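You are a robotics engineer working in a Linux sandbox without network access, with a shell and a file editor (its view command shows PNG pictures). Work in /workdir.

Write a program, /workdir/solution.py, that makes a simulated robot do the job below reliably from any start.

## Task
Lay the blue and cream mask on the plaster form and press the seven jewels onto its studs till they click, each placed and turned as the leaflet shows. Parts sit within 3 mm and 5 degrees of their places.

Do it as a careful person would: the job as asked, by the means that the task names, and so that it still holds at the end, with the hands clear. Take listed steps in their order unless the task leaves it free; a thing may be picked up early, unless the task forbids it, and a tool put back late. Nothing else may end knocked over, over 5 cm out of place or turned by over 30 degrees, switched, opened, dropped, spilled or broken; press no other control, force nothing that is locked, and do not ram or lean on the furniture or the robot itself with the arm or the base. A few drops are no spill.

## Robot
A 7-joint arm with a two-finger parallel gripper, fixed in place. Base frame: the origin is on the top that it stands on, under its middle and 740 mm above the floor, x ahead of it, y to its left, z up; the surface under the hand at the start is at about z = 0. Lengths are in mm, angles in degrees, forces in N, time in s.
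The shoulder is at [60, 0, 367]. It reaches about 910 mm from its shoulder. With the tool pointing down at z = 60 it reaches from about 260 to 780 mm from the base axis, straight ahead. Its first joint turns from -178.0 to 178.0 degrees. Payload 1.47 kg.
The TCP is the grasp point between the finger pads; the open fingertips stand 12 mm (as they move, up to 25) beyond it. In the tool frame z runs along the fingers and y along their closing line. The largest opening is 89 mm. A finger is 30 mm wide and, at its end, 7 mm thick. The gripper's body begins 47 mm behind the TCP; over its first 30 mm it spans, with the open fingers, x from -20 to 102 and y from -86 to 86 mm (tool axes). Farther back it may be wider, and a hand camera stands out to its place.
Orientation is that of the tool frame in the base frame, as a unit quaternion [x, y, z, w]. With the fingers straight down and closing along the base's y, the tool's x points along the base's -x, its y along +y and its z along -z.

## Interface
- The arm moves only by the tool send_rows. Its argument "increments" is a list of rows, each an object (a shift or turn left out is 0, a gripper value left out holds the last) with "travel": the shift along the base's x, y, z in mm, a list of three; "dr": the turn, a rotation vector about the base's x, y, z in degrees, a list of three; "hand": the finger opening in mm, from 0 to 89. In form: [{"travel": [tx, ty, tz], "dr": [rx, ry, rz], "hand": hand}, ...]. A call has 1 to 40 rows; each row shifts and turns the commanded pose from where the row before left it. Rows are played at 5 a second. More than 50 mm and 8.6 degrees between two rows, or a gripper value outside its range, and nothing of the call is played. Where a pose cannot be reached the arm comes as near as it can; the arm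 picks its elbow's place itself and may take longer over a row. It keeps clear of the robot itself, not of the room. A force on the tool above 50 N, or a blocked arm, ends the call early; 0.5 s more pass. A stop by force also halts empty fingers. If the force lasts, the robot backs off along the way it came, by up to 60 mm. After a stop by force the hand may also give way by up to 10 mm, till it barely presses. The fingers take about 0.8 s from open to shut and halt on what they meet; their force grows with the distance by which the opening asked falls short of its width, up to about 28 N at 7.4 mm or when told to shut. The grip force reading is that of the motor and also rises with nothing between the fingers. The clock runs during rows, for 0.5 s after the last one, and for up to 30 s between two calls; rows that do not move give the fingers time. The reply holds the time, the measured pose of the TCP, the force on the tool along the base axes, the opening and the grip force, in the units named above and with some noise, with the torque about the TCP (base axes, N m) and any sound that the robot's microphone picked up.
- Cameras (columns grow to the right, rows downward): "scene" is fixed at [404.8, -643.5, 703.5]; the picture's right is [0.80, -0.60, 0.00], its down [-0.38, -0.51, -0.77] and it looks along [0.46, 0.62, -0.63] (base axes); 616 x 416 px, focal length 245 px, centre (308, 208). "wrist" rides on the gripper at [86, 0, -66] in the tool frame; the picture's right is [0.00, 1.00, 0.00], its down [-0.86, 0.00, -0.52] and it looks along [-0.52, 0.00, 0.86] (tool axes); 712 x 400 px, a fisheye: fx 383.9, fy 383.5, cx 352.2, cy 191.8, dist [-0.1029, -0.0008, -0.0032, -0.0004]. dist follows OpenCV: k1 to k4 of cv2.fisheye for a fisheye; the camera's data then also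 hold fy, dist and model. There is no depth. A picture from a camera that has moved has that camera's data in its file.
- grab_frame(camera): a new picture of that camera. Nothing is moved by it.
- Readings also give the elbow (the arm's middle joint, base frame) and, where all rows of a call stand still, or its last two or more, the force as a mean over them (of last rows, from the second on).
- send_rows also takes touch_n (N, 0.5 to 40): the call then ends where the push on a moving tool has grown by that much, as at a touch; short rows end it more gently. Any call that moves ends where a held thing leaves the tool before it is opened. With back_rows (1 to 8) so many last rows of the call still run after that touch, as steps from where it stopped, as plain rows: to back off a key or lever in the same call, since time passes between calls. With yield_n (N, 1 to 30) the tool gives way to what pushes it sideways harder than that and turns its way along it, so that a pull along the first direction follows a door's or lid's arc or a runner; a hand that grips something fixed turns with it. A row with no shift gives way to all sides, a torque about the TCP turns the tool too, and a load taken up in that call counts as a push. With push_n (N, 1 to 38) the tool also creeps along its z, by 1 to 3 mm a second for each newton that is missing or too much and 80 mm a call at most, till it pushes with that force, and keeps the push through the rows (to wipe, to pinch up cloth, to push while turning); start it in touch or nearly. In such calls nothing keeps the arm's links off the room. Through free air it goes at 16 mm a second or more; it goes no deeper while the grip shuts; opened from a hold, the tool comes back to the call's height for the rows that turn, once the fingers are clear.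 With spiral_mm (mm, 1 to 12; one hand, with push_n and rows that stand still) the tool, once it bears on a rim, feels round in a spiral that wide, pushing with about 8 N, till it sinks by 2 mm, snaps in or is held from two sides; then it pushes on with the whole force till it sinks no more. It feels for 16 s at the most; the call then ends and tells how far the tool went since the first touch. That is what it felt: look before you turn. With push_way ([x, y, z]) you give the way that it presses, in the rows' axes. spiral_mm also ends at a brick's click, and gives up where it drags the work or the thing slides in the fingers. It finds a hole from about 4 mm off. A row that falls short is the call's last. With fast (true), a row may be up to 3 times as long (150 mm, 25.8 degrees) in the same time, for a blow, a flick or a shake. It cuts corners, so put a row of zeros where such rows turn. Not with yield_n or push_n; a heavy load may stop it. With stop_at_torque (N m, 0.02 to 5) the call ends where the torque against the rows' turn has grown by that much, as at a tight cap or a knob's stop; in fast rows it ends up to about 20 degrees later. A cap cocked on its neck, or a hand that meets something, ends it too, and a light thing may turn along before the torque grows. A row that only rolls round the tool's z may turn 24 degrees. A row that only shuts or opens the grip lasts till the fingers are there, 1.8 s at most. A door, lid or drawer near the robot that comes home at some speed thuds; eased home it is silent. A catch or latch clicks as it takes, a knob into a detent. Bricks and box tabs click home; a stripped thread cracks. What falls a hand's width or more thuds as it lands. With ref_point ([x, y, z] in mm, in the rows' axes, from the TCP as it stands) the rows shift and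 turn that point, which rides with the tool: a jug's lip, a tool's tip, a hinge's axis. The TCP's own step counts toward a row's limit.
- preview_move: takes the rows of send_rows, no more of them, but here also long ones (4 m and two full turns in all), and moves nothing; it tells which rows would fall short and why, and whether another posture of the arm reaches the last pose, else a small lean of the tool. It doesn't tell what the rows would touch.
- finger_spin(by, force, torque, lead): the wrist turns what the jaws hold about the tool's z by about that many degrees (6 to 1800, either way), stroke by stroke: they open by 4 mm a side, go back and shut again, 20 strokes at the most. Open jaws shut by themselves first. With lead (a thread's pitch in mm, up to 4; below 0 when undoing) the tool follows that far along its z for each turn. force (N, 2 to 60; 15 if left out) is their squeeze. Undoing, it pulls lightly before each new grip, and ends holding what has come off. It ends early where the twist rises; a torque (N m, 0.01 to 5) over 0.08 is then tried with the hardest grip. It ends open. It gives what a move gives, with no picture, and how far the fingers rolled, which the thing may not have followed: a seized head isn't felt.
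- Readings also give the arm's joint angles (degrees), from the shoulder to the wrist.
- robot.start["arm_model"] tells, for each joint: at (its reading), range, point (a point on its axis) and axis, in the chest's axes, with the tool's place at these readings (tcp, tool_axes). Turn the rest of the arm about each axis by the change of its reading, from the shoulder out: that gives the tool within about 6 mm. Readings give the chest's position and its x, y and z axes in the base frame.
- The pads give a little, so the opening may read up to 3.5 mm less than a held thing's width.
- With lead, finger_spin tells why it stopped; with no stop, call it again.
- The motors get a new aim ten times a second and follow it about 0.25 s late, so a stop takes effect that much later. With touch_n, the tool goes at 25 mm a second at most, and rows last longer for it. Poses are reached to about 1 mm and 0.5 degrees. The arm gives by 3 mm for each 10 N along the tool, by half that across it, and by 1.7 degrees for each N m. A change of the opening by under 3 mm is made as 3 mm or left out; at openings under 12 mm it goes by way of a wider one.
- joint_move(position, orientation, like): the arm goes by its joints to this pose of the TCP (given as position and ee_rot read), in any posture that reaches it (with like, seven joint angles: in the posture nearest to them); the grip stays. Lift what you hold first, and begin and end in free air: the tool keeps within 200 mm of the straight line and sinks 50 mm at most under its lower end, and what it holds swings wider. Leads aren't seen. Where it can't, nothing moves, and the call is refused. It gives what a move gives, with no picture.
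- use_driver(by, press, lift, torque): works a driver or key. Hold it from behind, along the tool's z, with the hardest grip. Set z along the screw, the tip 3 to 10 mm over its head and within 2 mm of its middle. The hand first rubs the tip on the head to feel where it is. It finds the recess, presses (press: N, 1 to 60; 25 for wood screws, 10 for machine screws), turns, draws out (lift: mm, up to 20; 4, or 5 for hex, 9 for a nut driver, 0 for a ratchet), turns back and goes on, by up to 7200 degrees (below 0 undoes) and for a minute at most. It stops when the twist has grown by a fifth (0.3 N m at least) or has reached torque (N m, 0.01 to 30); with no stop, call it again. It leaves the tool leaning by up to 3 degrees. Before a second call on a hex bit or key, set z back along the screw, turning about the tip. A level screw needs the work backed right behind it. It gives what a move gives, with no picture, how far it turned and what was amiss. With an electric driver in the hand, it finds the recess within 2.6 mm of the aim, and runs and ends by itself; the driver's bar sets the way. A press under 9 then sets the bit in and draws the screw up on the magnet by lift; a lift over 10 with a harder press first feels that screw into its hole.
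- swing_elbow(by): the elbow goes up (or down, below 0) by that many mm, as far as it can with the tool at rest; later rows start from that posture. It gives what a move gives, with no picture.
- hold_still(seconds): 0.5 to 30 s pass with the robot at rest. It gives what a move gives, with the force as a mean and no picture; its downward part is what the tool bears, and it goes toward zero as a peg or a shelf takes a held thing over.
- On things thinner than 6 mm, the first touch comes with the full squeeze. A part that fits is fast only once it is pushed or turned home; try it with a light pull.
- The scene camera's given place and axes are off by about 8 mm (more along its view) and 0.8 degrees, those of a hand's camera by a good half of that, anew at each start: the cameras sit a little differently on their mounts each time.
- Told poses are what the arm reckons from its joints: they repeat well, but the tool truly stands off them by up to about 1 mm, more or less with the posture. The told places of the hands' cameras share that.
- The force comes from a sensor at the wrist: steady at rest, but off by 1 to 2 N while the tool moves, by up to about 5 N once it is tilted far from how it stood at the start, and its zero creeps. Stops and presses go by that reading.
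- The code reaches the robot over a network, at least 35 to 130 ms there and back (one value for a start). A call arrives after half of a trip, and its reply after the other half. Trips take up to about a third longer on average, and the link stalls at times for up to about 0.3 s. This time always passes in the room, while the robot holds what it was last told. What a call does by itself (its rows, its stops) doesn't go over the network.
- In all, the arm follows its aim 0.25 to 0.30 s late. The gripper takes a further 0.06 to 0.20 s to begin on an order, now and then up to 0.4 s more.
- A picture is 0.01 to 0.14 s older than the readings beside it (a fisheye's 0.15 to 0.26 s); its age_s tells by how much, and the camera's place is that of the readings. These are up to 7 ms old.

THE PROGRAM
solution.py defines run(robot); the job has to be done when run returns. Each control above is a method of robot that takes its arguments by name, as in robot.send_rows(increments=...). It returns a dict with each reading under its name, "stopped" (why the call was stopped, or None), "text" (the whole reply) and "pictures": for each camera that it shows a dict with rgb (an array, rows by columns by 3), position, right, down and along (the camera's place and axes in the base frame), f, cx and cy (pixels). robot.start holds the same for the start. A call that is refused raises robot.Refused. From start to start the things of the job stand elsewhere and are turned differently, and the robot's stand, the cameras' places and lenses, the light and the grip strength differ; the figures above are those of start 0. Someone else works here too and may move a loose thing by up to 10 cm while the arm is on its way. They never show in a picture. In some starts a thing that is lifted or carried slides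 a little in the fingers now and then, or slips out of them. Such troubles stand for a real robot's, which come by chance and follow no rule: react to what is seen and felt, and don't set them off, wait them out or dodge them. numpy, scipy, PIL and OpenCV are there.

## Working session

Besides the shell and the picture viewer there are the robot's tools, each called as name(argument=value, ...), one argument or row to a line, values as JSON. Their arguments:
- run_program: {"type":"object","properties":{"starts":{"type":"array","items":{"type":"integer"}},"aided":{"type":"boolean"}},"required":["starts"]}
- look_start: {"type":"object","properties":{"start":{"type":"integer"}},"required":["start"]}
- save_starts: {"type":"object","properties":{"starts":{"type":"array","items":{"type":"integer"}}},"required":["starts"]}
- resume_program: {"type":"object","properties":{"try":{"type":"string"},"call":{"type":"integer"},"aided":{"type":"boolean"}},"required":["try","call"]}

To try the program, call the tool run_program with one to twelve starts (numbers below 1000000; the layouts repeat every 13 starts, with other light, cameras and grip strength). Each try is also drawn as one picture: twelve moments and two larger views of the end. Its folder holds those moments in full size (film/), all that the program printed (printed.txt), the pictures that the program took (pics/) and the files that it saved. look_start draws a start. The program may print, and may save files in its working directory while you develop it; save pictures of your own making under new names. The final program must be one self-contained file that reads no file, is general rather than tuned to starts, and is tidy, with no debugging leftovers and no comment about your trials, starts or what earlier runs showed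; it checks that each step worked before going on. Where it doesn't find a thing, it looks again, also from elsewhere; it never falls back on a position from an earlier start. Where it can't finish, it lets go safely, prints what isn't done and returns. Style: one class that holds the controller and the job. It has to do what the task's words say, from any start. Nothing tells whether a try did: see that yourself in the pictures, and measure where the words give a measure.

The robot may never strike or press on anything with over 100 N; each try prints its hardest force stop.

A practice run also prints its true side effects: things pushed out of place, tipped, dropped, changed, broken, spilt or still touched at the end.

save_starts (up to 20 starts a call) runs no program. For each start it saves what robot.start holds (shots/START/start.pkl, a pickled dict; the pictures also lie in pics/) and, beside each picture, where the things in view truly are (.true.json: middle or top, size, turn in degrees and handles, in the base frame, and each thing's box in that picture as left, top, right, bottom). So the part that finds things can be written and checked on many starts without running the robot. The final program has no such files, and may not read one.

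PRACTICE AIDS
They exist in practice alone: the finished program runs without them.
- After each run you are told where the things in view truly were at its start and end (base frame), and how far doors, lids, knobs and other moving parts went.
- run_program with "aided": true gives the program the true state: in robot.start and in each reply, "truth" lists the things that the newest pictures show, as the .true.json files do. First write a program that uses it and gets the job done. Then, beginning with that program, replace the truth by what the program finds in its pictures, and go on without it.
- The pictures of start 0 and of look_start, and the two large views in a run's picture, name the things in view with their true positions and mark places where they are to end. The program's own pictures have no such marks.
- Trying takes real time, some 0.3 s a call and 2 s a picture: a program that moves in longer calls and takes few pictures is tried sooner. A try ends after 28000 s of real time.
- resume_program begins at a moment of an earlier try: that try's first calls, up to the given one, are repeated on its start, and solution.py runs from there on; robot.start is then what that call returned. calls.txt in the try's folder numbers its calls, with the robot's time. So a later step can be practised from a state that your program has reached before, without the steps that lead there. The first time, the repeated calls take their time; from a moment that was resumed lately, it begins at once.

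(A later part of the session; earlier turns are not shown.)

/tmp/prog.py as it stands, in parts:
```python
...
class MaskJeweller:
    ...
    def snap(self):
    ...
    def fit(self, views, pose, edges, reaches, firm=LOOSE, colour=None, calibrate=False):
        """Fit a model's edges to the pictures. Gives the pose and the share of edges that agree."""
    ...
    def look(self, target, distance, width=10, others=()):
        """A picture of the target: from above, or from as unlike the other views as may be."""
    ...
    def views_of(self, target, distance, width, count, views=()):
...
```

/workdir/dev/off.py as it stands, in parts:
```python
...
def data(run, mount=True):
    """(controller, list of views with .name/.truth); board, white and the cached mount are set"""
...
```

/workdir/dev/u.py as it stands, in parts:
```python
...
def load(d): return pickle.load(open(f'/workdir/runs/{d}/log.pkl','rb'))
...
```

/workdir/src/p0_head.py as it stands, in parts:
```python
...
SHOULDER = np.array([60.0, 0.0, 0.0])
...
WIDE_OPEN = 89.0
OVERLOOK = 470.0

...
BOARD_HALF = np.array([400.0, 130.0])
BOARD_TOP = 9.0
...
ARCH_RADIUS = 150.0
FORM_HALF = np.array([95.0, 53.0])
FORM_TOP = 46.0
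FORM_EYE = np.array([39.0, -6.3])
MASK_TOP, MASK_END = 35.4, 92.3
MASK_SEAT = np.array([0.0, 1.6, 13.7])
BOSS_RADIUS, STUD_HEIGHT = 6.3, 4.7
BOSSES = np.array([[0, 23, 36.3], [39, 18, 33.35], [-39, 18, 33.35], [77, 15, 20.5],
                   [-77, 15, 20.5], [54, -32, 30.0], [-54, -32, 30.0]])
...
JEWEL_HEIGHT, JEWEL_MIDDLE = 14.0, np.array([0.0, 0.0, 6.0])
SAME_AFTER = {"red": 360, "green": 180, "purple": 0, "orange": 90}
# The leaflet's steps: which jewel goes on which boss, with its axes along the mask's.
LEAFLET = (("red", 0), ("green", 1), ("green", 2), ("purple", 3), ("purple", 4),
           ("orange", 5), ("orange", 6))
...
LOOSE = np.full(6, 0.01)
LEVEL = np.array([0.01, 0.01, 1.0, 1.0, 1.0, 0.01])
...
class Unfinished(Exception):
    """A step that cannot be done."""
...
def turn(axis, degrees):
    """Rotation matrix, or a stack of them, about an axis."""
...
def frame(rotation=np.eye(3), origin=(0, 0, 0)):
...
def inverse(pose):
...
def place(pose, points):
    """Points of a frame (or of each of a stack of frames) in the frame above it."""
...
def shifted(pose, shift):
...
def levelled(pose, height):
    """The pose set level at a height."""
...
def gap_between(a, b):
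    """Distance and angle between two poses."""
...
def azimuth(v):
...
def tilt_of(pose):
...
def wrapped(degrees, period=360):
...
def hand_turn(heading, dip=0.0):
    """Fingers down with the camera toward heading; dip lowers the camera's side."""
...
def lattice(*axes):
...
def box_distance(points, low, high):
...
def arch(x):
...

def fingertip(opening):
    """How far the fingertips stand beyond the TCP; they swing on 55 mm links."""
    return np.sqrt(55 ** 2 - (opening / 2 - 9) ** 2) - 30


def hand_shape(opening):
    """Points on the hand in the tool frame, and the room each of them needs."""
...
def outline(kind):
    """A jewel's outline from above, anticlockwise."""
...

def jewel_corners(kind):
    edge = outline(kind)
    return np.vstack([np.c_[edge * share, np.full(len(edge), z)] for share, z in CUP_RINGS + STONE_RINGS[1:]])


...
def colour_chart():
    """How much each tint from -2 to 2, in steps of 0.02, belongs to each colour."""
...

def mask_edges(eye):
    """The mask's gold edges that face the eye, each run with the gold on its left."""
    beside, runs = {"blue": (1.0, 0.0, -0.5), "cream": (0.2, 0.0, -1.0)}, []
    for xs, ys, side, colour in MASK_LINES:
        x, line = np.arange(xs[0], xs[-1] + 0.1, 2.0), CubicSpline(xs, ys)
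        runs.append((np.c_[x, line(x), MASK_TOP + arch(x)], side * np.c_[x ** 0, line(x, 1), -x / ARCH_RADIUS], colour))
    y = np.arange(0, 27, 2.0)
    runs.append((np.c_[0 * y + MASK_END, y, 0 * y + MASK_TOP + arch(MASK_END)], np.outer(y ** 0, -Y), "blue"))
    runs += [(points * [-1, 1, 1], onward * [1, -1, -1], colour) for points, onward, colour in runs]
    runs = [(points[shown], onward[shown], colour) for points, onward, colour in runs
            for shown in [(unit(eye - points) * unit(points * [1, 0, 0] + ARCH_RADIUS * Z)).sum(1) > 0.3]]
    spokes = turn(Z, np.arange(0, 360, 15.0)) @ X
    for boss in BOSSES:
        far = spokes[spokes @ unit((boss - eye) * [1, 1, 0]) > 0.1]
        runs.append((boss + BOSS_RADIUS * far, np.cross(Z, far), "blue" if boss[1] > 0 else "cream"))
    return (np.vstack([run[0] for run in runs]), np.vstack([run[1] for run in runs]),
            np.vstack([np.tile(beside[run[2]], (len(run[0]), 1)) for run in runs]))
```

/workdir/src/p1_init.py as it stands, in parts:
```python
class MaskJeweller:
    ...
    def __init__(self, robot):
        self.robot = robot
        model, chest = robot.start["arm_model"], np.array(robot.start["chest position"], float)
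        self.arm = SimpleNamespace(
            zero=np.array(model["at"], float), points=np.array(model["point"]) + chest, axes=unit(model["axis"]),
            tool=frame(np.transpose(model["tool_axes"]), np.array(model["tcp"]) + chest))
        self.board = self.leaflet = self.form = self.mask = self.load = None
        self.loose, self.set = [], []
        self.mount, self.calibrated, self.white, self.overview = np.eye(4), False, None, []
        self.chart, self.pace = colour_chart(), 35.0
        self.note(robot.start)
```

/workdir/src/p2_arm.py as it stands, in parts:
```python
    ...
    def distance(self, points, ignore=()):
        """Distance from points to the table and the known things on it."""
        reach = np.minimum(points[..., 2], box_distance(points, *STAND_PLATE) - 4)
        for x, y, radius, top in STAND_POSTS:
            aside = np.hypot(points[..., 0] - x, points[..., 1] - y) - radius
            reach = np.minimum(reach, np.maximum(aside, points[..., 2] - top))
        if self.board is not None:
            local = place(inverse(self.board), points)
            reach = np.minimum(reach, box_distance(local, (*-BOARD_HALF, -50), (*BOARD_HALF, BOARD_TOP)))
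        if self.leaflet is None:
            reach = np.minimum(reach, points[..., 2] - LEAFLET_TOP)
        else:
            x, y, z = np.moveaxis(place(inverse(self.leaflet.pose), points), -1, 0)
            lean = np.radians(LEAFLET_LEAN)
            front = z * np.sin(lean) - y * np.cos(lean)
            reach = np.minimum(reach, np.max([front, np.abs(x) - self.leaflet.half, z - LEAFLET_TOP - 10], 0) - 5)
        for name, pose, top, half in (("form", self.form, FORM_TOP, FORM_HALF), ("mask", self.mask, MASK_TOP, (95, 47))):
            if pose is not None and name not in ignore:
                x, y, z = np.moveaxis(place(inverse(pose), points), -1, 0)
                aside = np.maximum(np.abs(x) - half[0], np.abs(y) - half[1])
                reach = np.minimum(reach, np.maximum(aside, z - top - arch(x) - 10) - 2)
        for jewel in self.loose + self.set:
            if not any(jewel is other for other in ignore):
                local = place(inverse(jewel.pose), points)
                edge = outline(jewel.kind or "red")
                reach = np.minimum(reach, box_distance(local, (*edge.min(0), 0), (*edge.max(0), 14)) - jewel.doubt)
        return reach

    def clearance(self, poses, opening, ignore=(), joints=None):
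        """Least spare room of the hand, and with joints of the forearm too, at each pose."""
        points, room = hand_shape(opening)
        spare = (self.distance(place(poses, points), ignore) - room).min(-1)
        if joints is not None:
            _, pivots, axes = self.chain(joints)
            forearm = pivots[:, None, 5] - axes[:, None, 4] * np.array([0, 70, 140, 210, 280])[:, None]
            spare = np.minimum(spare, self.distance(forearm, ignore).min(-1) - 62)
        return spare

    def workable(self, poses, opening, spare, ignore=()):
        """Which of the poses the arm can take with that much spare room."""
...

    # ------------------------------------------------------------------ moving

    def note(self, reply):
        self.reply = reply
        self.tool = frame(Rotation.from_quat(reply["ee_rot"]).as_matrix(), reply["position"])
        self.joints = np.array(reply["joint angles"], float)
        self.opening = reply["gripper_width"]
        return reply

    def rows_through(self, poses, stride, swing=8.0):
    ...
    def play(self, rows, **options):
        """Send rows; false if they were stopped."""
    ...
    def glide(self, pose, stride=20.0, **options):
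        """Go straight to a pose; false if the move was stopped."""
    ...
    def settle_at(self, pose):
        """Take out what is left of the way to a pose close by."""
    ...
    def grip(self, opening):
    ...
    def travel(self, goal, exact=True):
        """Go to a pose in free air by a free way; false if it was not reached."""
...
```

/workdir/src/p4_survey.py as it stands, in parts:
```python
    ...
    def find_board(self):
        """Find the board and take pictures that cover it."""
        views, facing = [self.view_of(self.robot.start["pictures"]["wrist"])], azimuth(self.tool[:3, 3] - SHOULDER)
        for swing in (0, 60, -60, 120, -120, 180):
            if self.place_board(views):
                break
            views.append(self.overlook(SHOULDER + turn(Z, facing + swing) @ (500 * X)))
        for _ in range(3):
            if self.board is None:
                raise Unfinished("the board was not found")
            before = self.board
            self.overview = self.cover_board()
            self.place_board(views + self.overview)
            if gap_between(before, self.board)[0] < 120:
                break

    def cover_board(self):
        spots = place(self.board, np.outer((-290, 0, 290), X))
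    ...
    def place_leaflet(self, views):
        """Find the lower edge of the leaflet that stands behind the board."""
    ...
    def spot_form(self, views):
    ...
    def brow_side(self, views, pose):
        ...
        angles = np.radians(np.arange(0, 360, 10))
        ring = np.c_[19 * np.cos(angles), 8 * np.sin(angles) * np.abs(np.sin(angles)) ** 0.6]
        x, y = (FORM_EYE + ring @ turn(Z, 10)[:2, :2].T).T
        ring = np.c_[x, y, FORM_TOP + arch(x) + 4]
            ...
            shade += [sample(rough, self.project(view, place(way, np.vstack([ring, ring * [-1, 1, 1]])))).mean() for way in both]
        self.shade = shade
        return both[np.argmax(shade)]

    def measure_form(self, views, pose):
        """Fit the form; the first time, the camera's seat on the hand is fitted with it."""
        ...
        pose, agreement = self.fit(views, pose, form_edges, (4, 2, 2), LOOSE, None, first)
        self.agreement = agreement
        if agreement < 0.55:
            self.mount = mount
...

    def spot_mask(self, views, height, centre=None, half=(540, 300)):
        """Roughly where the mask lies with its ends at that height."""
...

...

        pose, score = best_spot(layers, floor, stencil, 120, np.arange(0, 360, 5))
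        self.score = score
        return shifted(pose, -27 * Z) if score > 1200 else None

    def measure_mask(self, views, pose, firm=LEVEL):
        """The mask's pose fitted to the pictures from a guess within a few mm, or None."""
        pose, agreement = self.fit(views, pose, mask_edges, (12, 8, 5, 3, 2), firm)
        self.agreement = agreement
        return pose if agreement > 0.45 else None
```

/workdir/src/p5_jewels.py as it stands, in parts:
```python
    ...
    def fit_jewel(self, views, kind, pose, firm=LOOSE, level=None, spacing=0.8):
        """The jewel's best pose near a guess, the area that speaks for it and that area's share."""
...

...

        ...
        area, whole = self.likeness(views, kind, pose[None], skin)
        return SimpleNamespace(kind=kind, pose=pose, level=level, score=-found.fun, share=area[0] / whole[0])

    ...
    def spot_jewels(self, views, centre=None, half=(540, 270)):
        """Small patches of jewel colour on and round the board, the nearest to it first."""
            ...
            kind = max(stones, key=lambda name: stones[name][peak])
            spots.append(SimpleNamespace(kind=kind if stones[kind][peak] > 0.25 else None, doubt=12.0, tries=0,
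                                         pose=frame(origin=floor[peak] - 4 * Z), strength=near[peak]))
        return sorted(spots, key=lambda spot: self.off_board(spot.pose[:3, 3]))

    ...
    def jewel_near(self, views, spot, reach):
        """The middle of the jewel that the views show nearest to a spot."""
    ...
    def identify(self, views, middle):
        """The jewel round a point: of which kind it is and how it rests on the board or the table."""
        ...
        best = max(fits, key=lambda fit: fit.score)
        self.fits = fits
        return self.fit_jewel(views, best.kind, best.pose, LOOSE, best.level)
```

View /workdir/pics/a.png

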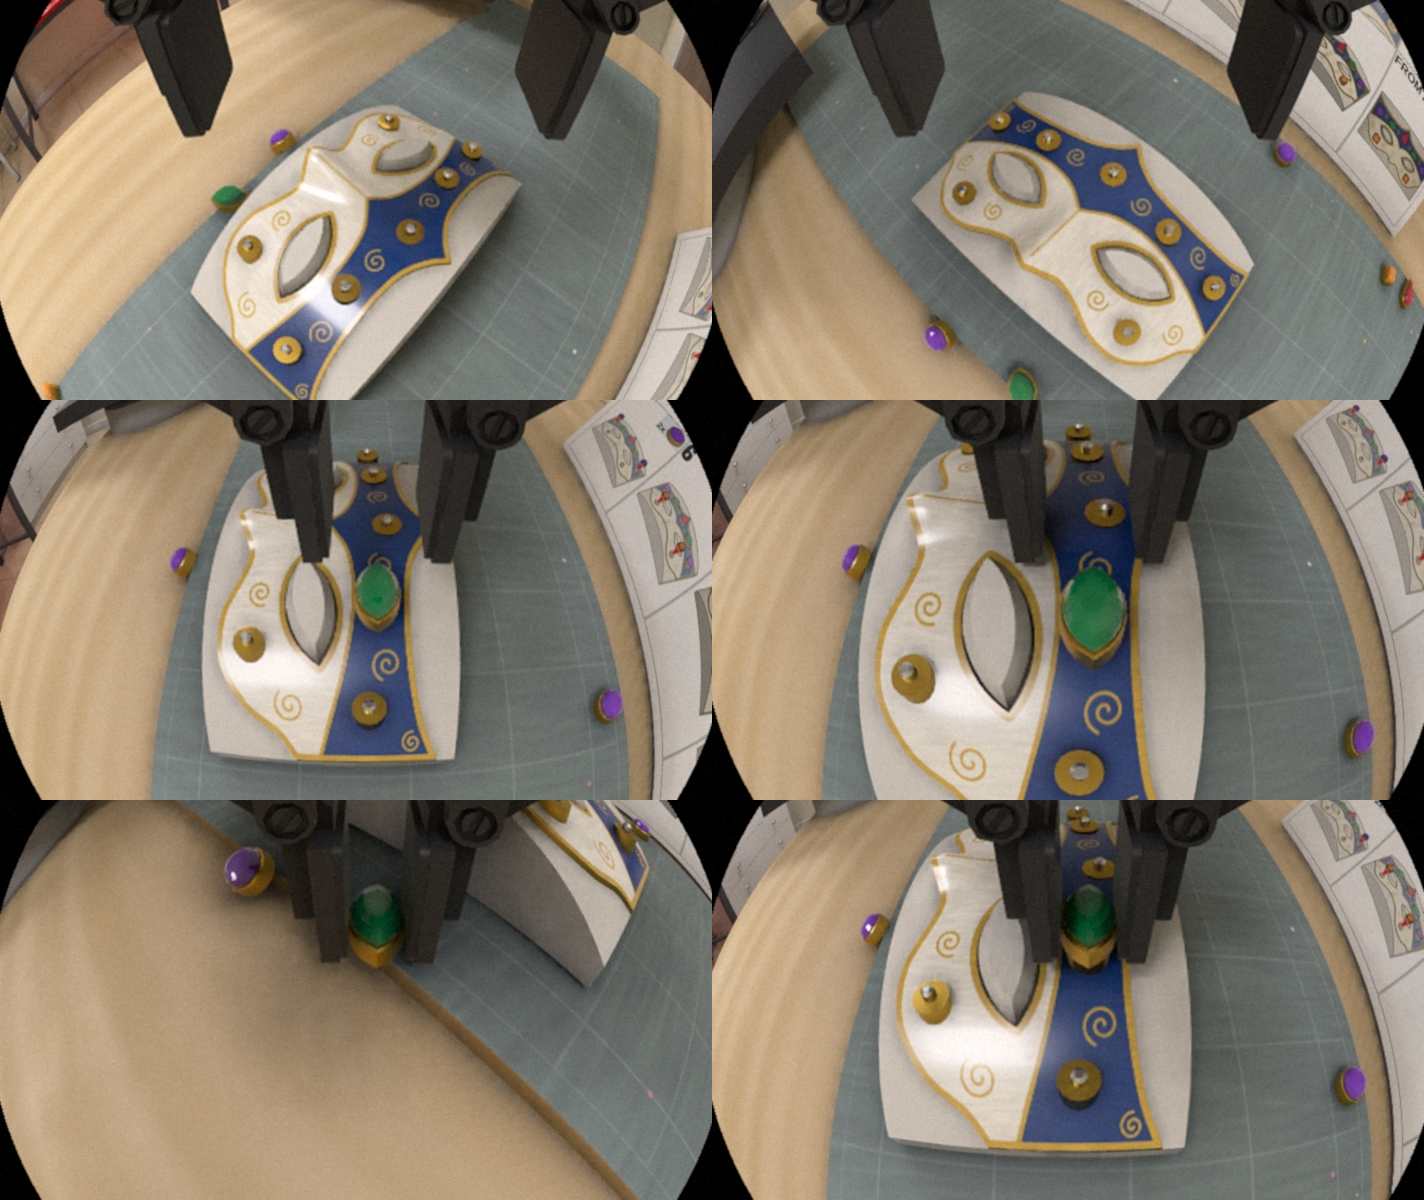

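```bash
cd /workdir && python3 - <<'E'
p='src/p0_head.py'; t=open(p).read()
t=t.replace('''def fingertip(opening):''','''def form_distance(points):
    """Distance from points of the form's frame to the form, its eyes and its nose."""
    x, y, z = np.abs(points[..., 0]), points[..., 1], points[..., 2]
    above = z - FORM_TOP - arch(x)
    u, v = np.moveaxis((np.stack([x, y], -1) - FORM_EYE) @ turn(Z, EYE_SLANT)[:2, :2], -1, 0)
    eyes = (np.abs(v) - EYE_HALF[1] * (1 - (u / EYE_HALF[0]) ** 2)) / np.hypot(1, u / EYE_HALF[0])
    return np.min([np.max([x - FORM_HALF[0], np.abs(y) - FORM_HALF[1], above], 0), np.maximum(eyes, above - EYE_HEIGHT),
                   np.max([x - 10, np.abs(y + 26) - 27, above - NOSE_HEIGHT], 0)], 0)


def mask_distance(points):
    """Distance from points of the mask's frame to the mask, its nose and its bosses."""
    x, y, z = np.abs(points[..., 0]), points[..., 1], points[..., 2]
    above = z - MASK_TOP - arch(x)
    parts = [np.max([x - MASK_HALF[0], np.abs(y) - MASK_HALF[1], above], 0),
             np.max([x - 12, np.abs(y + 18) - 18, above - NOSE_HEIGHT], 0)]
    for boss in BOSSES[BOSSES[:, 0] >= 0]:
        aside = np.hypot(x - boss[0], y - boss[1])
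        parts += [np.maximum(aside - BOSS_RADIUS, z - boss[2]), np.maximum(aside - STUD_RADIUS, z - boss[2] - STUD_HEIGHT)]
    return np.min(parts, 0)


def jewel_distance(points, kind):
    """Distance from points of a jewel's frame to the prism round it."""
    ways = turn(Z, np.arange(0, 360, 22.5))[:, :2, 0].T
    aside = (points[..., :2] @ ways - (outline(kind) @ ways).max(0)).max(-1)
    return np.maximum(aside, np.abs(points[..., 2] - JEWEL_HEIGHT / 2) - JEWEL_HEIGHT / 2)


def fingertip(opening):''')
t=t.replace('''FORM_EYE = np.array([39.0, -6.3])
MASK_TOP, MASK_END = 35.4, 92.3''','''FORM_EYE, EYE_HALF, EYE_SLANT, EYE_HEIGHT, NOSE_HEIGHT = np.array([39.0, -6.3]), (21.0, 10.0), 10.0, 8.0, 9.0
MASK_HALF, MASK_TOP, MASK_END = (95.0, 47.0), 35.4, 92.3''')
t=t.replace("BOSS_RADIUS, STUD_HEIGHT = 6.3, 4.7","BOSS_RADIUS, STUD_RADIUS, STUD_HEIGHT = 6.3, 2.0, 4.7")
t=t.replace("OVERLOOK = 470.0","OVERLOOK, HOVER = 470.0, 40.0")
t=t.replace('''def jewel_corners(kind):''','''def pinches(kind):
    """For hand headings round a jewel: the width held, the middle of the contacts and their skew."""
    headings, edge = np.arange(0, 360, 7.5), outline(kind)
    along = edge @ turn(Z, headings)[:, :2, 1].T
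    near, far = (weights.T @ edge / weights.sum(0)[:, None] for weights in (np.exp(4 * along), np.exp(-4 * along)))
    return headings, np.ptp(along, axis=0), (near + far) / 2, np.abs(wrapped(azimuth(near - far) - headings - 90))


def pinch_poses(rotations, contacts, widths, aside, depth):
    """Tool poses whose pads meet the contacts that far aside of their middle and behind their tips."""
    on_pad = np.c_[aside, 0 * aside, fingertip(widths) - depth]
    return frame(rotations, contacts - np.einsum("nij,nj->ni", rotations, on_pad))


def jewel_corners(kind):''')
t=t.replace('''def mask_edges(eye):''','''def mask_corners():
    corners = lattice(np.linspace(-1, 1, 9) * MASK_HALF[0], (-MASK_HALF[1], 0, MASK_HALF[1]), (0,))
    return corners + (MASK_TOP - 4 + arch(corners[:, :1])) * Z


def mask_edges(eye):''')
open(p,'w').write(t)

p='src/p2_arm.py'; t=open(p).read()
a=t.index('        for name, pose, top, half in'); b=t.index('    def clearance(')
t=t[:a]+'''        for name, pose, shape in (("form", self.form, form_distance), ("mask", self.mask, mask_distance)):
            if pose is not None and name not in ignore:
                reach = np.minimum(reach, shape(place(inverse(pose), points)))
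        for jewel in self.loose + self.set:
            near = np.abs(points - jewel.pose[:3, 3]).max(-1) < 110
            if near.any() and not any(jewel is other for other in ignore):
                local = place(inverse(jewel.pose), points[near])
                reach[near] = np.minimum(reach[near], jewel_distance(local, jewel.kind or "red") - jewel.doubt)
        return reach

'''+t[b:]
t=t.replace("box_distance(local, (*-BOARD_HALF, -50), (*BOARD_HALF, BOARD_TOP))","box_distance(local, (*-BOARD_HALF - 2, -50), (*BOARD_HALF + 2, BOARD_TOP))")
t=t.replace('''    # ------------------------------------------------------------------ moving
''','''    def room_to_reach(self, grasps, openings, spare, ignore=()):
        """Spare room of the hand on its way in to each grasp; -inf where there is too little or no reach."""
        room = np.full(len(grasps), np.inf)
        for back, opening in [(0, opening) for opening in openings] + [(back, max(openings)) for back in (12, 25)]:
            left = room >= spare
            room[left] = np.minimum(room[left], self.clearance(grasps[left] @ frame(origin=-back * Z), opening, ignore))
        for back in (-3, HOVER):
            left = np.flatnonzero(room >= spare)
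            if len(left):
                poses = grasps[left] @ frame(origin=-back * Z)
                room[left[~self.workable(poses, max(openings), spare + min(back, 4) - 1, ignore)]] = -np.inf
        return np.where(room >= spare, room, -np.inf)

    # ------------------------------------------------------------------ moving
''')
t=t.replace('''        self.opening = reply["gripper_width"]
''','''        self.opening = reply["gripper_width"]
        self.clicked |= any(word in str(reply.get("heard")) for word in ("snap", "click"))
''')
open(p,'w').write(t)

p='src/p1_init.py'; t=open(p).read()
t=t.replace("self.chart, self.pace = colour_chart(), 35.0","self.chart, self.pace, self.clicked = colour_chart(), 35.0, False")
open(p,'w').write(t)

p='src/p4_survey.py'; t=open(p).read()
t=t.replace('''            if gap_between(before, self.board)[0] < 120:
                break
''','''            if gap_between(before, self.board)[0] < 120:
                break
        self.board = levelled(self.fit(self.overview, self.board, board_edges, (12, 6, 3), 10 * LEVEL, "board")[0], 0)
''')
t=t.replace("        self.shade = shade\n","").replace("        self.score = score\n","").replace("        self.agreement = agreement\n","")
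t=t.replace("turn(Z, 10)[:2, :2].T","turn(Z, EYE_SLANT)[:2, :2].T")
t=t.replace('''    def measure_mask(self, views, pose, firm=LEVEL):
        """The mask's pose fitted to the pictures from a guess within a few mm, or None."""
        pose, agreement = self.fit(views, pose, mask_edges, (12, 8, 5, 3, 2), firm)
        return pose if agreement > 0.45 else None
''','''    def measure_mask(self, views, pose, firm=LOOSE):
        """The mask's pose fitted to the pictures from a guess within a few mm, or None."""
        fits = []
        for reaches in ((5, 3, 2), (20, 12, 8, 5, 3, 2)):
            start = self.fit(views, pose, mask_edges, reaches[:-2], np.maximum(firm, 3 * LEVEL))[0]
            fits.append(self.fit(views, start, mask_edges, reaches[-2:], firm))
        pose, agreement = max(fits, key=lambda fit: fit[1])
        return pose if agreement > 0.45 else None

    def survey(self):
        """Find the board and the leaflet, and roughly everything that lies there."""
        self.grip(WIDE_OPEN)
        self.find_board()
        self.place_leaflet(self.overview)
        self.form, self.mask = self.spot_form(self.overview), self.spot_mask(self.overview, BOARD_TOP)
        self.loose = self.spot_jewels(self.overview)
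        self.find_form()

    def look_round(self, attempt):
        """New pictures of the whole board, from other places at each attempt."""
        if attempt == 0:
            self.overview = self.cover_board()
        else:
            spots = lattice((-1, 1), np.linspace(-1, 1, 3 + attempt), (0,))
            spots = np.c_[spots[:, 1] * spots[:, 0] * 360, spots[:, 0] * (50 + 40 * attempt), spots[:, 2]]
            views = [self.look(spot, 330, 0) for spot in place(self.board, spots)]
            self.overview = [view for view in views if view is not None] or self.overview
        return self.overview

    def find_form(self):
        for attempt in range(4):
            if self.form is not None:
                views = self.views_of(place(self.form, 30 * Z), 230, 60, 4)
                if len(views) > 1 and self.measure_form(views, self.form):
                    return
            self.form = self.spot_form(self.look_round(attempt))
        raise Unfinished("the plaster form was not found")

    def find_mask(self, count=3):
        """Measure the mask from close by; look for it anew if it is not where it was."""
        for attempt in range(4):
            if self.mask is not None:
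                views = self.views_of(place(self.mask, 25 * Z), 200, 60, count)
                pose = self.measure_mask(views, self.mask) if views else None
                for height in (BOARD_TOP, BOARD_TOP + MASK_SEAT[2]) if views and pose is None else ():
                    rough = self.spot_mask(views, height, self.mask, (170, 170))
                    if pose is None and rough is not None:
                        pose = self.measure_mask(views, rough)
                if pose is not None:
                    self.mask = pose
                    return views
            self.mask = self.spot_mask(self.look_round(attempt), BOARD_TOP)
        raise Unfinished("the mask was not found")
''')
open(p,'w').write(t)

p='src/p5_jewels.py'; t=open(p).read()
t=t.replace('''doubt=12.0, tries=0,
                                         pose=frame(origin=floor[peak] - 4 * Z), strength=near[peak]))''','''doubt=ROUGH,
                                         pose=frame(origin=floor[peak] - 4 * Z)))''')
t=t.replace("SimpleNamespace(kind=kind, pose=pose, level=level, score=-found.fun, share=area[0] / whole[0])","SimpleNamespace(kind=kind, pose=pose, level=level, score=-found.fun, share=area[0] / whole[0], doubt=1.0)")
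t=t.replace("        self.fits = fits\n","")
t+='''
    def study(self, spot):
        """Replace a roughly known jewel by a measured one, or drop it if none is there."""
        middle, jewel = place(spot.pose, JEWEL_MIDDLE), None
        views = self.views_of(middle, 165, 10, 1)
        self.forget(spot)
        near = [other for other in self.unknown_spots(views, spot.pose, (70, 70))] if views else []
        if near:
            spot = min(near, key=lambda other: np.linalg.norm(other.pose[:3, 3] - middle))
            middle = place(spot.pose, JEWEL_MIDDLE)
            self.loose.append(spot)
            views = self.views_of(middle, 165, 10, 3, views)
            self.forget(spot)
            jewel = self.identify(views, self.jewel_near(views, middle, 12))
        if jewel is not None and jewel.share > 0.4:
            if tilt_of(jewel.pose) < UPRIGHT:
                jewel.pose = self.fit_jewel(views, jewel.kind, levelled(jewel.pose, jewel.level), 10 * LEVEL).pose
            self.loose.append(jewel)

    def forget(self, jewel):
        self.loose = [other for other in self.loose if other is not jewel]

    def unknown_spots(self, views, centre=None, half=(540, 270)):
        """Spotted jewels that are not among the known ones."""
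        return [spot for spot in self.spot_jewels(views, centre, half)
                if all(np.linalg.norm((spot.pose - other.pose)[:2, 3]) > 16 for other in self.loose)]

    def study_all(self):
        while any(jewel.doubt == ROUGH for jewel in self.loose):
            self.study(min((jewel for jewel in self.loose if jewel.doubt == ROUGH),
                           key=lambda jewel: np.linalg.norm(jewel.pose[:3, 3] - self.tool[:3, 3])))

    def find_jewel(self, kind):
        """A measured loose jewel of that kind; failing that, one whose stone is hidden."""
        for attempt in range(4):
            self.study_all()
            found = ([jewel for jewel in self.loose if jewel.kind == kind]
                     or [jewel for jewel in self.loose if tilt_of(jewel.pose) > 110])
            if found:
                return min(found, key=lambda jewel: tilt_of(jewel.pose))
            if attempt < 3:
                self.loose += self.unknown_spots(self.look_round(attempt))
        raise Unfinished(f"no {kind} jewel was found")
'''
open(p,'w').write(t)
p='src/p0_head.py'; t=open(p).read()
t=t.replace('''SAME_AFTER = {''','''UPRIGHT, ROUGH = 12.0, 8.0
SAME_AFTER = {''')
open(p,'w').write(t)
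E
cat > src/p6_mask.py <<'E'

    # ------------------------------------------------------------------ taking and leaving

    def back_off(self, way=HOVER):
        """Draw the hand back along its fingers."""
        self.glide(self.tool @ frame(origin=-way * Z), 10.0)

    def hover(self, grasp, opening):
        """Stand off a grasp with the fingers at that opening; false if that place was not reached."""
        if opening < self.opening - 2:
            self.grip(opening)
        if not self.travel(grasp @ frame(origin=-HOVER * Z), exact=False):
            return False
        if opening > self.opening + 2:
            self.grip(opening)
        return True

    def holds(self, width):
        return max(width - 3.6, 2) < self.opening < width + 3.5

    def take(self, grasp, width, ask=0.0):
        """Go in to a grasp and shut; true if a thing of that width is held."""
        wide = self.opening
        self.glide(grasp @ frame(origin=-22 * Z), 10.0)
        if self.glide(grasp, 4.0, touch_n=7):
            self.settle_at(grasp)
            self.grip(ask)
            if self.holds(width):
                return True
            self.grip(wide)
        self.back_off()
        return False

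    def release(self, opening):
        self.grip(opening)
        self.load = None
        self.back_off()

    # ------------------------------------------------------------------ the mask

    def mask_seat(self):
        return self.form @ frame(origin=MASK_SEAT)

    def mask_lies_home(self):
        return np.linalg.norm(place(self.mask, BOSSES) - place(self.mask_seat(), BOSSES), axis=1).max() < 3.2

    def mask_grasps(self):
        """Grasps in the mask's frame, the best first: across a cheek, or else by the middle stud."""
        side, heading, pitch = lattice((-1, 1), (0, 180), (0, -10, 10, -20, 20, -30, 30)).T
        dip = np.degrees(np.arcsin(CHEEK[0] / ARCH_RADIUS)) * side * np.cos(np.radians(heading)) + pitch
        contacts = np.c_[side * CHEEK[0], 0 * side + CHEEK[1], 0 * side + MASK_TOP + arch(CHEEK[0])]
        poses = pinch_poses(hand_turn(heading, dip), contacts, 0 * side + CHEEK_WIDTH, 0 * side, 7.0)
        grasps = [SimpleNamespace(pose=pose, wide=WIDE_OPEN, width=CHEEK_WIDTH, ask=CHEEK_WIDTH - 5, cost=abs(angle))
                  for pose, angle in zip(poses, pitch)]
        for heading in range(0, 360, 30):
            pose = frame(hand_turn(heading), BOSSES[0] + (1.5 + fingertip(2 * STUD_RADIUS)) * Z)
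            grasps.append(SimpleNamespace(pose=pose, wide=16.0, width=2 * STUD_RADIUS + 1, ask=0.0, cost=25))
        return sorted(grasps, key=lambda grasp: grasp.cost)

    def plan_mask(self, skip):
        """A grasp that works where the mask lies and over the form, and the height to let go at."""
        plans, heights = [], np.arange(1.0, 15.0)
        for grasp in self.mask_grasps():
            openings = (grasp.wide, grasp.width)
            if self.room_to_reach((self.mask @ grasp.pose)[None], openings, 2, ["mask"])[0] > 0:
                ends = self.mask_seat() @ frame(origin=heights[:, None] * Z) @ grasp.pose
                free = self.room_to_reach(ends, openings, 1.5, ["mask"]) > 0
                if free.any():
                    plans.append((grasp, heights[np.argmax(free)]))
            if len(plans) > skip:
                break
        if not plans:
            raise Unfinished("the mask cannot be reached")
        return plans[-1]

    def carry_mask(self, grasp, height):
        """Take the mask and let it go that high over its seat."""
        if not self.hover(self.mask @ grasp.pose, grasp.wide):
            return
        seen = self.measure_mask([self.snap()], self.mask, 20 * LEVEL)
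        if seen is None or gap_between(seen, self.mask)[0] > 6 or not self.take(seen @ grasp.pose, grasp.width, grasp.ask):
            return
        held, lay = inverse(grasp.pose), self.tool
        self.mask, self.load = None, place(held, mask_corners())
        self.glide(shifted(self.tool, 25 * Z), 6.0)
        over = self.mask_seat() @ frame(origin=26 * Z)
        if self.holds(grasp.width) and self.travel(over @ grasp.pose) and self.holds(grasp.width):
            seen = self.measure_mask([self.snap()], self.tool @ held, np.full(6, 1.5))
            held = held if seen is None else inverse(self.tool) @ seen
            self.glide(over @ inverse(held), 5.0)
            self.settle_at(over @ inverse(held))
            self.glide(self.mask_seat() @ frame(origin=height * Z) @ inverse(held), 3.0, touch_n=5)
        elif self.holds(grasp.width) and self.travel(shifted(lay, 25 * Z)):
            self.glide(lay, 4.0, touch_n=5)
        self.mask = self.tool @ held
        self.release(grasp.wide)
        if gap_between(self.mask, self.mask_seat())[0] < 20:
            self.mask = self.mask_seat()

    def lay_mask(self):
        for attempt in range(7):
            views = self.find_mask()
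            pose, agreement = self.fit(views, self.form, form_edges, (8, 4, 2, 2), 3 * LEVEL)
            if gap_between(self.mask, self.mask_seat())[0] < 25 and agreement > 0.5:
                self.form = pose
            if self.mask_lies_home():
                return
            self.carry_mask(*self.plan_mask(attempt // 2))
        raise Unfinished("the mask does not lie home on the form")
E
python3 - <<'E'
p='/workdir/src/p0_head.py'; t=open(p).read()
t=t.replace("MASK_SEAT = np.array([0.0, 1.6, 13.7])","MASK_SEAT = np.array([0.0, 1.6, 13.7])\nCHEEK, CHEEK_WIDTH = (52.0, -8.0), 76.5")
open(p,'w').write(t)
E
cat > src/p7_set.py <<'E'

    # ------------------------------------------------------------------ standing a jewel up

    def take_jewel(self, jewel, grasp, width):
        """Take a jewel by a grasp in its own frame; its pose in the tool's frame, or None."""
        if self.hover(jewel.pose @ grasp, width + JEWEL_PLAY):
            firm = 10 * LEVEL if tilt_of(jewel.pose) < UPRIGHT else np.array([0.01, 0.01, 1, 0.1, 0.1, 0.1])
            seen = self.fit_jewel([self.snap()], jewel.kind, jewel.pose, firm)
            if (seen.share > 0.35 and gap_between(seen.pose, jewel.pose)[0] < 4
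                    and self.take(seen.pose @ grasp, width)):
                self.forget(jewel)
                held = inverse(self.tool) @ seen.pose
                self.load = place(held, jewel_corners(jewel.kind)[::3])
                return held
        jewel.doubt = ROUGH
        return None

    def lose_sight_of(self, kind, pose):
        """Note a jewel that was let go about there, to be looked for."""
        self.load = None
        self.loose.append(SimpleNamespace(kind=kind, pose=frame(origin=[*pose[:2, 3], BOARD_TOP]), doubt=ROUGH))

    def plan_righting(self, jewel, skip):
        """The grasp, and its width, from which a swing of the hand best stands the jewel up."""
        headings, widths, middles, skews = pinches(jewel.kind)
        way, pitch, aside, depth = lattice(
            np.flatnonzero(skews < 16), np.arange(-170, 180, 10), (-11, -6, 0, 6, 11), (2, 4, 6.5, 9)).T
        way = way.astype(int)
        grasps = pinch_poses(hand_turn(headings[way], pitch), np.c_[middles[way], 0 * pitch + CUP_MIDDLE],
                             widths[way], aside, depth)
        poses, swing = jewel.pose @ grasps, np.clip(pitch, *SWING)
        fall = depth * np.cos(np.radians(swing)) + (15 - aside * np.sign(swing)) * np.abs(np.sin(np.radians(swing)))
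        cost = (np.maximum(np.abs(pitch - swing) - 15, 0) / 8 + np.abs(pitch - swing) / 30 + fall / 10
                + (180 - tilt_of(poses)) / 40 + skews[way] / 6 + widths[way] / 10
                + np.maximum(4 - np.minimum(depth, 15 - np.abs(aside)), 0) / 2 + np.abs(poses[:, 2, 1]) * 3)
        corners = place(poses, lattice((-15, 15), (-12, 12), (fingertip(18),)))
        order = np.argsort(cost)
        order = order[(poses[order, 2, 2] < -0.45) & (corners[order, :, 2].min(1) > jewel.level + 1)]
        found = []
        for batch in np.array_split(order, len(order) // 150 + 1):
            for width in np.unique(np.round(widths[way[batch]] / 3) * 3):
                some = batch[np.round(widths[way[batch]] / 3) * 3 == width]
                found += list(some[self.room_to_reach(poses[some], (width + JEWEL_PLAY, width), 1.5, [jewel]) > 0])
            if len(found) > skip:
                break
        if not found:
            raise Unfinished(f"a {jewel.kind} jewel cannot be reached")
        best = sorted(found, key=lambda index: cost[index])[min(skip, len(found) - 1)]
        return grasps[best], widths[way[best]]

    def free_spots(self):
        """Places on the board with room for the hand and in easy reach, the best first."""
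        spots = place(self.board, lattice(np.arange(-360, 361, 20), np.arange(-90, 91, 20), (BOARD_TOP,)))
        ring = spots[:, None, None] + np.arange(10, 91, 10)[:, None, None] * (turn(Z, np.arange(0, 360, 15)) @ X) + 8 * Z
        blocked = (self.distance(ring) < 4) | (self.distance(ring + 70 * Z) < 4)
        room = 10 * np.cumprod(~blocked.any(-1), 1).sum(1)
        span = np.linalg.norm((spots - SHOULDER)[:, :2], axis=1)
        merit = room - 0.3 * np.maximum(np.abs(span - 480) - 80, 0) - 0.04 * np.linalg.norm(spots - self.tool[:3, 3], axis=1)
        return spots[np.argsort(-merit)][:40:3]

    def put_down(self, kind, held):
        """Let the held jewel go just over a free place of the board, as upright as the hand can hold it."""
        width, spots = self.opening, self.free_spots()
        upright = np.degrees(np.arctan2(held[0, 2], -held[2, 2]))
        rank, side, short = lattice(np.arange(len(spots)), np.arange(-150, 151, 30), (0, 7, 15, 30)).T
        spots, dip = spots[rank.astype(int)], np.clip(upright, *SWING)
        poses = frame(hand_turn(azimuth(spots - SHOULDER) + side, dip - short * np.sign(dip)))
        lowest = np.minimum(place(poses, hand_shape(width)[0])[..., 2].min(1) - 2,
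                            place(poses @ held, jewel_corners(kind))[..., 2].min(1) - 0.5)
        poses = shifted(poses, spots - place(poses @ held, JEWEL_MIDDLE) * [1, 1, 0] - lowest[:, None] * Z)
        room = self.room_to_reach(poses, (width + JEWEL_PLAY, width), 1.0)
        cost = np.where(room > 0, short + rank + np.abs(side) / 30, np.inf)
        for pose in poses[np.argsort(cost)][:min(3, np.sum(room > 0))]:
            if not self.holds(width):
                break
            if self.travel(shifted(pose, 25 * Z), exact=False) and self.holds(width):
                self.glide(pose, 4.0, touch_n=6)
                break
        self.lose_sight_of(kind, self.tool @ held)
        self.release(width + JEWEL_PLAY)

    def stand_up(self, jewel, skip):
        """Take a jewel that is tipped or hard to reach and put it down in the open."""
        held = self.take_jewel(jewel, *self.plan_righting(jewel, skip))
        if held is not None:
            self.glide(shifted(self.tool, 25 * Z), 6.0)
            self.put_down(jewel.kind, held)

    # ------------------------------------------------------------------ setting a jewel

    def plan_setting(self, jewel, boss):
        """A grasp from above that suits both the jewel's place and its stud's, or None."""
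        headings, widths, middles, skews = pinches(jewel.kind)
        square = np.flatnonzero((skews < 2) & (widths < widths.min() + 0.5) & (headings % 15 == 0))
        way, aside, height = lattice(square, (0, -3, 3, -6, 6, -9, 9), (2.5, 3.3, 4.2)).T
        way, width = way.astype(int), widths[square].mean()
        grasps = pinch_poses(hand_turn(headings[way]), np.c_[middles[way], height], widths[way], aside, 0.0)
        taking = self.room_to_reach(jewel.pose @ grasps, (width + JEWEL_PLAY, width), 1.5, [jewel])
        setting = self.room_to_reach(self.mask @ frame(origin=BOSSES[boss]) @ grasps, (width + STUD_PLAY, width), -1.5)
        spin = wrapped(headings[way][None, :] - headings[way][:, None])
        alike = ((spin % (SAME_AFTER[jewel.kind] or 15) == 0) & (aside[:, None] == aside) & (height[:, None] == height))
        inward = [np.abs(wrapped(azimuth(poses[:, :3, 0]) - azimuth(poses[:, :3, 3] - SHOULDER))) / 300
                  for poses in (jewel.pose @ grasps, self.mask @ grasps)]
        merit = ((np.minimum(taking - height, 0) - inward[0])[:, None]
                 + 2 * np.minimum(setting, 2) - inward[1] - np.abs(aside) / 4 - 0.7 * height)
        first, last = np.unravel_index(np.argmax(np.where(alike, merit, -np.inf)), merit.shape)
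        if not alike[first, last] or not np.isfinite(merit[first, last]):
            return None
        return SimpleNamespace(grasp=grasps[first], width=width, spin=frame(turn(Z, -spin[first, last])))

    def in_hand(self, view, kind, held, firm):
        """The held jewel as a picture shows it: its pose in the tool's frame, or None."""
        seen = self.fit_jewel([view], kind, self.tool @ held, firm)
        return inverse(self.tool) @ seen.pose if seen.share > 0.3 else None

    def follow_mask(self, pose):
        """Note a new measure of the mask that lies on the form."""
        self.form = pose @ inverse(self.mask) @ self.form
        for jewel in self.set:
            jewel.pose = pose @ inverse(self.mask) @ jewel.pose
        self.mask = pose

    def press(self):
        """Press along the fingers, giving way sideways, till the click comes; then ease off."""
        self.clicked, steps = False, []
        for force in PRESSES:
            self.play([{}] * 8, push_n=force, yield_n=1)
            if self.clicked:
                break
            steps.append(force)
        for force in (*steps[::-1], 3):
            self.play([{}] * 5, push_n=force, yield_n=1)
        return self.clicked

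    def mount_jewel(self, jewel, boss, plan):
        """Take an upright jewel and press it onto its stud; true if it clicked."""
        kind, held = jewel.kind, self.take_jewel(jewel, plan.grasp, plan.width)
        if held is None:
            return False
        width, seen = self.opening, self.in_hand(self.snap(), kind, held, 10 * LEVEL)
        held = (held if seen is None else seen) @ plan.spin
        self.glide(shifted(self.tool, 25 * Z), 6.0)
        over = frame(origin=BOSSES[boss] + 14 * Z)
        if self.holds(width) and self.travel(self.mask @ over @ inverse(held)) and self.holds(width):
            view = self.snap()
            mask, seen = self.measure_mask([view], self.mask, 20 * LEVEL), self.in_hand(view, kind, held, 10 * LEVEL)
            self.debug(view, kind, held, seen, mask)
            if mask is not None and seen is not None and gap_between(seen, held)[0] < 1.5:
                self.follow_mask(mask)
                if self.push_home(self.mask @ frame(origin=BOSSES[boss]) @ inverse(held)):
                    self.set.append(SimpleNamespace(kind=kind, pose=self.tool @ held, doubt=0.5))
                    self.release(width + STUD_PLAY)
                    return True
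        if self.holds(width):
            self.back_off(25)
            self.put_down(kind, held)
        else:
            self.lose_sight_of(kind, self.tool @ held)
        return False

    def push_home(self, home):
        """Feel the socket onto the stud and press; home is the tool's pose once the jewel sits."""
        start = home @ frame(origin=-(STUD_HEIGHT + 2.5) * Z)
        self.glide(start, 3.0)
        self.settle_at(start)
        self.glide(home @ frame(origin=2 * Z), 1.0, touch_n=5)
        return self.press()

    def set_jewel(self, kind, boss):
        for attempt in range(12):
            jewel = self.find_jewel(kind)
            plan = self.plan_setting(jewel, boss) if jewel.kind == kind and tilt_of(jewel.pose) < UPRIGHT else None
            if plan is None:
                self.stand_up(jewel, 3 * (attempt // 3))
            elif self.mount_jewel(jewel, boss, plan):
                before = self.mask
                self.find_mask(2)
                pose, self.mask = self.mask, before
                self.follow_mask(pose)
                return
        raise Unfinished(f"a {kind} jewel would not go onto its stud")

    # ------------------------------------------------------------------ the job

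    def work(self):
        self.survey()
        self.study_all()
        self.lay_mask()
        for kind, boss in LEAFLET:
            self.set_jewel(kind, boss)
E
python3 - <<'E'
p='/workdir/src/p0_head.py'; t=open(p).read()
t=t.replace("UPRIGHT, ROUGH = 12.0, 8.0\n","""UPRIGHT, ROUGH, CUP_MIDDLE = 12.0, 8.0, 4.0
JEWEL_PLAY, STUD_PLAY = 12.0, 5.0
SWING = (-55.0, 35.0)
PRESSES = (10, 19, 28, 38)
""")
open(p,'w').write(t)
E
cat > dev/p1.py <<'E'
from dev.off import *
import time
J=pickle.load(open('dev/cache/jewels.pkl','rb'))
for run in (sys.argv[1:] or RUNS):
    s,V=data(run); V=None
    s.loose=[SimpleNamespace(kind=k,pose=p if tilt_of(p)>12 else levelled(p,l),level=l,doubt=1.) for r,n,k,p,l in J if r==run]
    t0=time.time()
    try:
        g,h=s.plan_mask(0); print(run,'mask',g.cost,g.width,h,'form tilt %.1f'%tilt_of(s.form),'%.1fs'%(time.time()-t0))
    except Unfinished as e: print(run,e)
    s.mask=s.mask_seat()
    for kind,boss in LEAFLET:
        js=[j for j in s.loose if j.kind==kind]
        if not js: continue
        j=js[0]; t0=time.time()
        p=s.plan_setting(j,boss) if tilt_of(j.pose)<12 else None
        if p is None:
            try:
                g,w=s.plan_righting(j,0); T=j.pose@g; held=inverse(g)
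                print('   ',kind,'RIGHT tilt %.0f'%tilt_of(j.pose),'hand tilt %.0f'%(180-tilt_of(T)),'roll %.0f'%np.degrees(np.arcsin(T[2,1])),'upright at %.0f'%np.degrees(np.arctan2(held[0,2],-held[2,2])),'w %.1f'%w,place(held,[0,0,4]),'%.1fs'%(time.time()-t0))
            except Unfinished as e: print('   ',e)
            s.forget(j); s.tool=j.pose; j.pose=frame(origin=s.free_spots()[0]); s.loose.append(j); p=s.plan_setting(j,boss)
        if p is None: print('   ',kind,boss,'NO PLAN'); continue
        G=inverse(p.spin)@p.grasp; T=s.mask@frame(origin=BOSSES[boss])@G
        print('   ',kind,boss,'head %.0f'%azimuth(G[:3,0]),inverse(G)[:3,3]-[0,0,fingertip(p.width)],'room %.1f'%s.clearance(T[None],p.width+STUD_PLAY)[0],'%.1fs'%(time.time()-t0),end=';')
        s.forget(j); j.pose=s.mask@frame(origin=BOSSES[boss]); j.doubt=.5; s.set.append(j)
    print()
E
dev/py dev/p1.py
```

```text
016_start13 mask 0.0 76.5 6.0 form tilt 0.3 0.0s
    red RIGHT tilt 176 hand tilt 58 roll -4 upright at -120 w 21.0 [-11.     0.    20.98] 0.1s
    red 0 head 90 [-0.   0.   2.5] room 4.1 0.6s;    green 1 head -180 [0.  0.  4.2] room 1.1 0.1s;    green 2 head 180 [ 0.  -0.   4.2] room 1.1 0.1s;    purple 3 head 180 [ 3.  -0.   2.5] room 2.5 1.0s;    purple 4 head 180 [-3.  -0.   2.5] room 2.5 1.0s;    orange 5 head 90 [3.  0.  3.3] room 1.9 0.2s;    orange 6 head 90 [3.  0.  3.3] room 1.9 0.2s;
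016_start1 mask 0.0 76.5 6.0 form tilt 5.3 0.0s
    red 0 head 105 [ 0.  -0.   2.5] room 3.4 0.5s;    green 1 head 180 [ 0.  -0.   4.2] room 1.1 0.1s;    a green jewel cannot be reached
    green 2 head -180 [0.  0.  4.2] room 1.1 0.6s;    purple 3 head 180 [ 3.  -0.   2.5] room 2.5 0.9s;    purple 4 head 180 [-3.   0.   2.5] room 2.5 1.2s;    orange 5 head 90 [3.  0.  3.3] room 1.9 0.2s;    orange 6 head 90 [3.  0.  3.3] room 1.9 0.2s;
015_start2 mask 0.0 76.5 6.0 form tilt 0.1 0.1s
    red 0 head 90 [-0.   0.   2.5] room 4.1 0.5s;    a green jewel cannot be reached
    green 1 head -180 [0.  0.  4.2] room 1.1 0.5s;    green 2 head 180 [ 0.  -0.   4.2] room 1.1 0.1s;    purple 3 head 180 [ 3.  -0.   2.5] room 2.5 1.0s;    purple 4 head 180 [-3.  -0.   2.5] room 2.5 1.1s;    a orange jewel cannot be reached
    orange 5 head 90 [3.  0.  3.3] room 1.9 0.7s;    orange RIGHT tilt 126 hand tilt 56 roll -1 upright at -70 w 16.0 [-11.     0.    20.99] 0.1s
    orange 6 head 90 [3.  0.  3.3] room 1.9 0.4s;
016_start16 mask 0.0 76.5 6.0 form tilt 0.1 0.0s
    red 0 head 90 [-0.   0.   2.5] room 4.1 0.5s;    green 1 head 0 [ 0.  -0.   4.2] room 1.1 0.1s;    green 2 head 0 [ 0.  -0.   4.2] room 1.1 0.1s;    purple 3 head -0 [-3.  -0.   2.5] room 2.5 1.0s;    purple 4 head -0 [ 3.  -0.   2.5] room 2.5 1.1s;    orange 5 head 90 [3.  0.  3.3] room 1.9 0.2s;    orange 6 head 90 [3.  0.  3.3] room 1.9 0.2s;
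016_start17 mask 0.0 76.5 6.0 form tilt 0.1 0.0s
    red 0 head -75 [-0.   0.   2.5] room 3.4 0.5s;    green 1 head 0 [ 0.  -0.   4.2] room 1.1 0.2s;    green 2 head 0 [ 0.  -0.   4.2] room 1.1 0.1s;    purple RIGHT tilt 171 hand tilt 41 roll 0 upright at 130 w 19.0 [11.  0. 21.] 0.1s
    purple 3 head -0 [-3.   0.   2.5] room 2.5 1.3s;    purple 4 head -0 [ 3.  -0.   2.5] room 2.5 1.0s;    orange 5 head 90 [3.  0.  3.3] room 1.9 0.2s;    orange 6 head 90 [3.  0.  3.3] room 1.9 0.2s;
016_start18 mask 25 5.0 1.0 form tilt 0.1 0.1s
    a red jewel cannot be reached
    red 0 head 90 [-0.   0.   2.5] room 4.1 0.8s;    green RIGHT tilt 0 hand tilt 0 roll 0 upright at -0 w 18.0 [-11.   0.  23.] 0.2s
    green 1 head -180 [0.  0.  4.2] room 1.1 0.4s;    a green jewel cannot be reached
    green 2 head -180 [0.  0.  4.2] room 1.1 0.4s;    purple 3 head 180 [ 3.  -0.   2.5] room 2.5 1.1s;    purple 4 head 180 [-3.   0.   2.5] room 2.5 1.3s;    orange 5 head 90 [3.  0.  3.3] room 1.9 0.2s;    orange 6 head 90 [3.  0.  3.3] room 1.9 0.2s;
016_start6 mask 0.0 76.5 6.0 form tilt 0.2 0.1s
    red 0 head -75 [-0.   0.   2.5] room 3.4 0.5s;    green 1 head 0 [ 0.  -0.   4.2] room 1.1 0.1s;    green 2 head 0 [ 0.  -0.   4.2] room 1.1 0.1s;    purple 3 head -0 [-6.   0.   2.5] room 4.0 1.0s;    purple 4 head -0 [ 3.  -0.   2.5] room 2.5 1.2s;    orange 5 head -90 [-3.   0.   3.3] room 1.9 0.2s;
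016_start7 mask 0.0 76.5 6.0 form tilt 0.0 0.1s
    red 0 head 105 [ 0.  -0.   2.5] room 3.4 0.4s;    green 1 head -180 [0.  0.  4.2] room 1.1 0.1s;    purple 3 head -180 [3.  0.  2.5] room 2.5 1.1s;    purple 4 head -180 [-3.   0.   2.5] room 2.5 1.1s;    orange 5 head 90 [3.  0.  3.3] room 1.9 0.2s;    orange 6 head 90 [6.  0.  2.5] room 1.6 0.1s;
015_start8 mask 10.0 76.5 8.0 form tilt 0.4 0.1s
    red 0 head 105 [ 0.  -0.   2.5] room 3.4 0.5s;    green RIGHT tilt 92 hand tilt 24 roll 8 upright at 70 w 28.0 [11.   -0.   22.77] 0.1s
    green 1 head -180 [0.  0.  4.2] room 1.1 0.3s;    green RIGHT tilt 132 hand tilt 20 roll 11 upright at -150 w 27.0 [11.    0.   22.81] 0.1s
    green 2 head -180 [0.  0.  4.2] room 1.1 0.3s;    purple RIGHT tilt 32 hand tilt 52 roll -2 upright at 20 w 19.0 [-11.   0.  23.] 0.1s
    purple 3 head 180 [ 3.  -0.   2.5] room 2.5 1.4s;    purple 4 head 180 [-3.   0.   2.5] room 2.5 1.2s;    orange 5 head -90 [-3.  -0.   3.3] room 1.9 0.2s;    orange RIGHT tilt 122 hand tilt 52 roll 1 upright at -70 w 16.0 [-11.     0.    20.99] 0.1s
    orange 6 head -90 [-3.  -0.   3.3] room 1.9 0.5s;
016_start22 mask 0.0 76.5 6.0 form tilt 0.1 0.1s
    red 0 head -105 [-0.  -0.   2.5] room 3.4 0.5s;    green 1 head -180 [0.  0.  4.2] room 1.1 0.1s;    green 2 head -180 [0.  0.  4.2] room 1.1 0.1s;    purple 3 head 180 [ 3.  -0.   2.5] room 2.5 1.1s;    purple 4 head -180 [-3.   0.   2.5] room 2.5 1.1s;    orange 5 head -90 [-3.   0.   3.3] room 1.9 0.2s;    orange 6 head -90 [-3.   0.   3.3] room 1.9 0.2s;
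016_start23 mask 25 5.0 1.0 form tilt 0.2 0.1s

015_start24 mask 0.0 76.5 6.0 form tilt 0.2 0.1s
    red 0 head 75 [0.  0.  2.5] room 3.4 0.4s;    green RIGHT tilt 0 hand tilt 0 roll 0 upright at 0 w 28.0 [-11.     0.    22.77] 0.2s
    green 1 head 0 [ 0.  -0.   4.2] room 1.1 0.5s;    green 2 head 0 [ 6.  -0.   3.3] room 0.5 0.1s;    a purple jewel cannot be reached
    purple 3 head -0 [-3.   0.   2.5] room 2.5 1.4s;    purple 4 head 0 [ 3.  -0.   2.5] room 2.5 1.0s;    orange 5 head 90 [3.  0.  3.3] room 1.9 0.2s;    orange 6 head 90 [3.  0.  3.3] room 1.9 0.2s;
016_start12 mask 10.0 76.5 9.0 form tilt 4.4 0.1s
    a red jewel cannot be reached
    red 0 head 75 [0.  0.  2.5] room 3.4 0.8s;    a green jewel cannot be reached
    green 1 head -180 [0.  0.  4.2] room 1.1 0.4s;    green 2 head -180 [0.  0.  4.2] room 1.1 0.1s;    purple 3 head 180 [ 3.  -0.   2.5] room 2.5 1.0s;    purple 4 head 180 [-3.   0.   2.5] room 2.5 1.1s;    orange 5 head 90 [3.  0.  3.3] room 1.9 0.2s;    orange 6 head 90 [3.  0.  3.3] room 1.9 0.2s;
```

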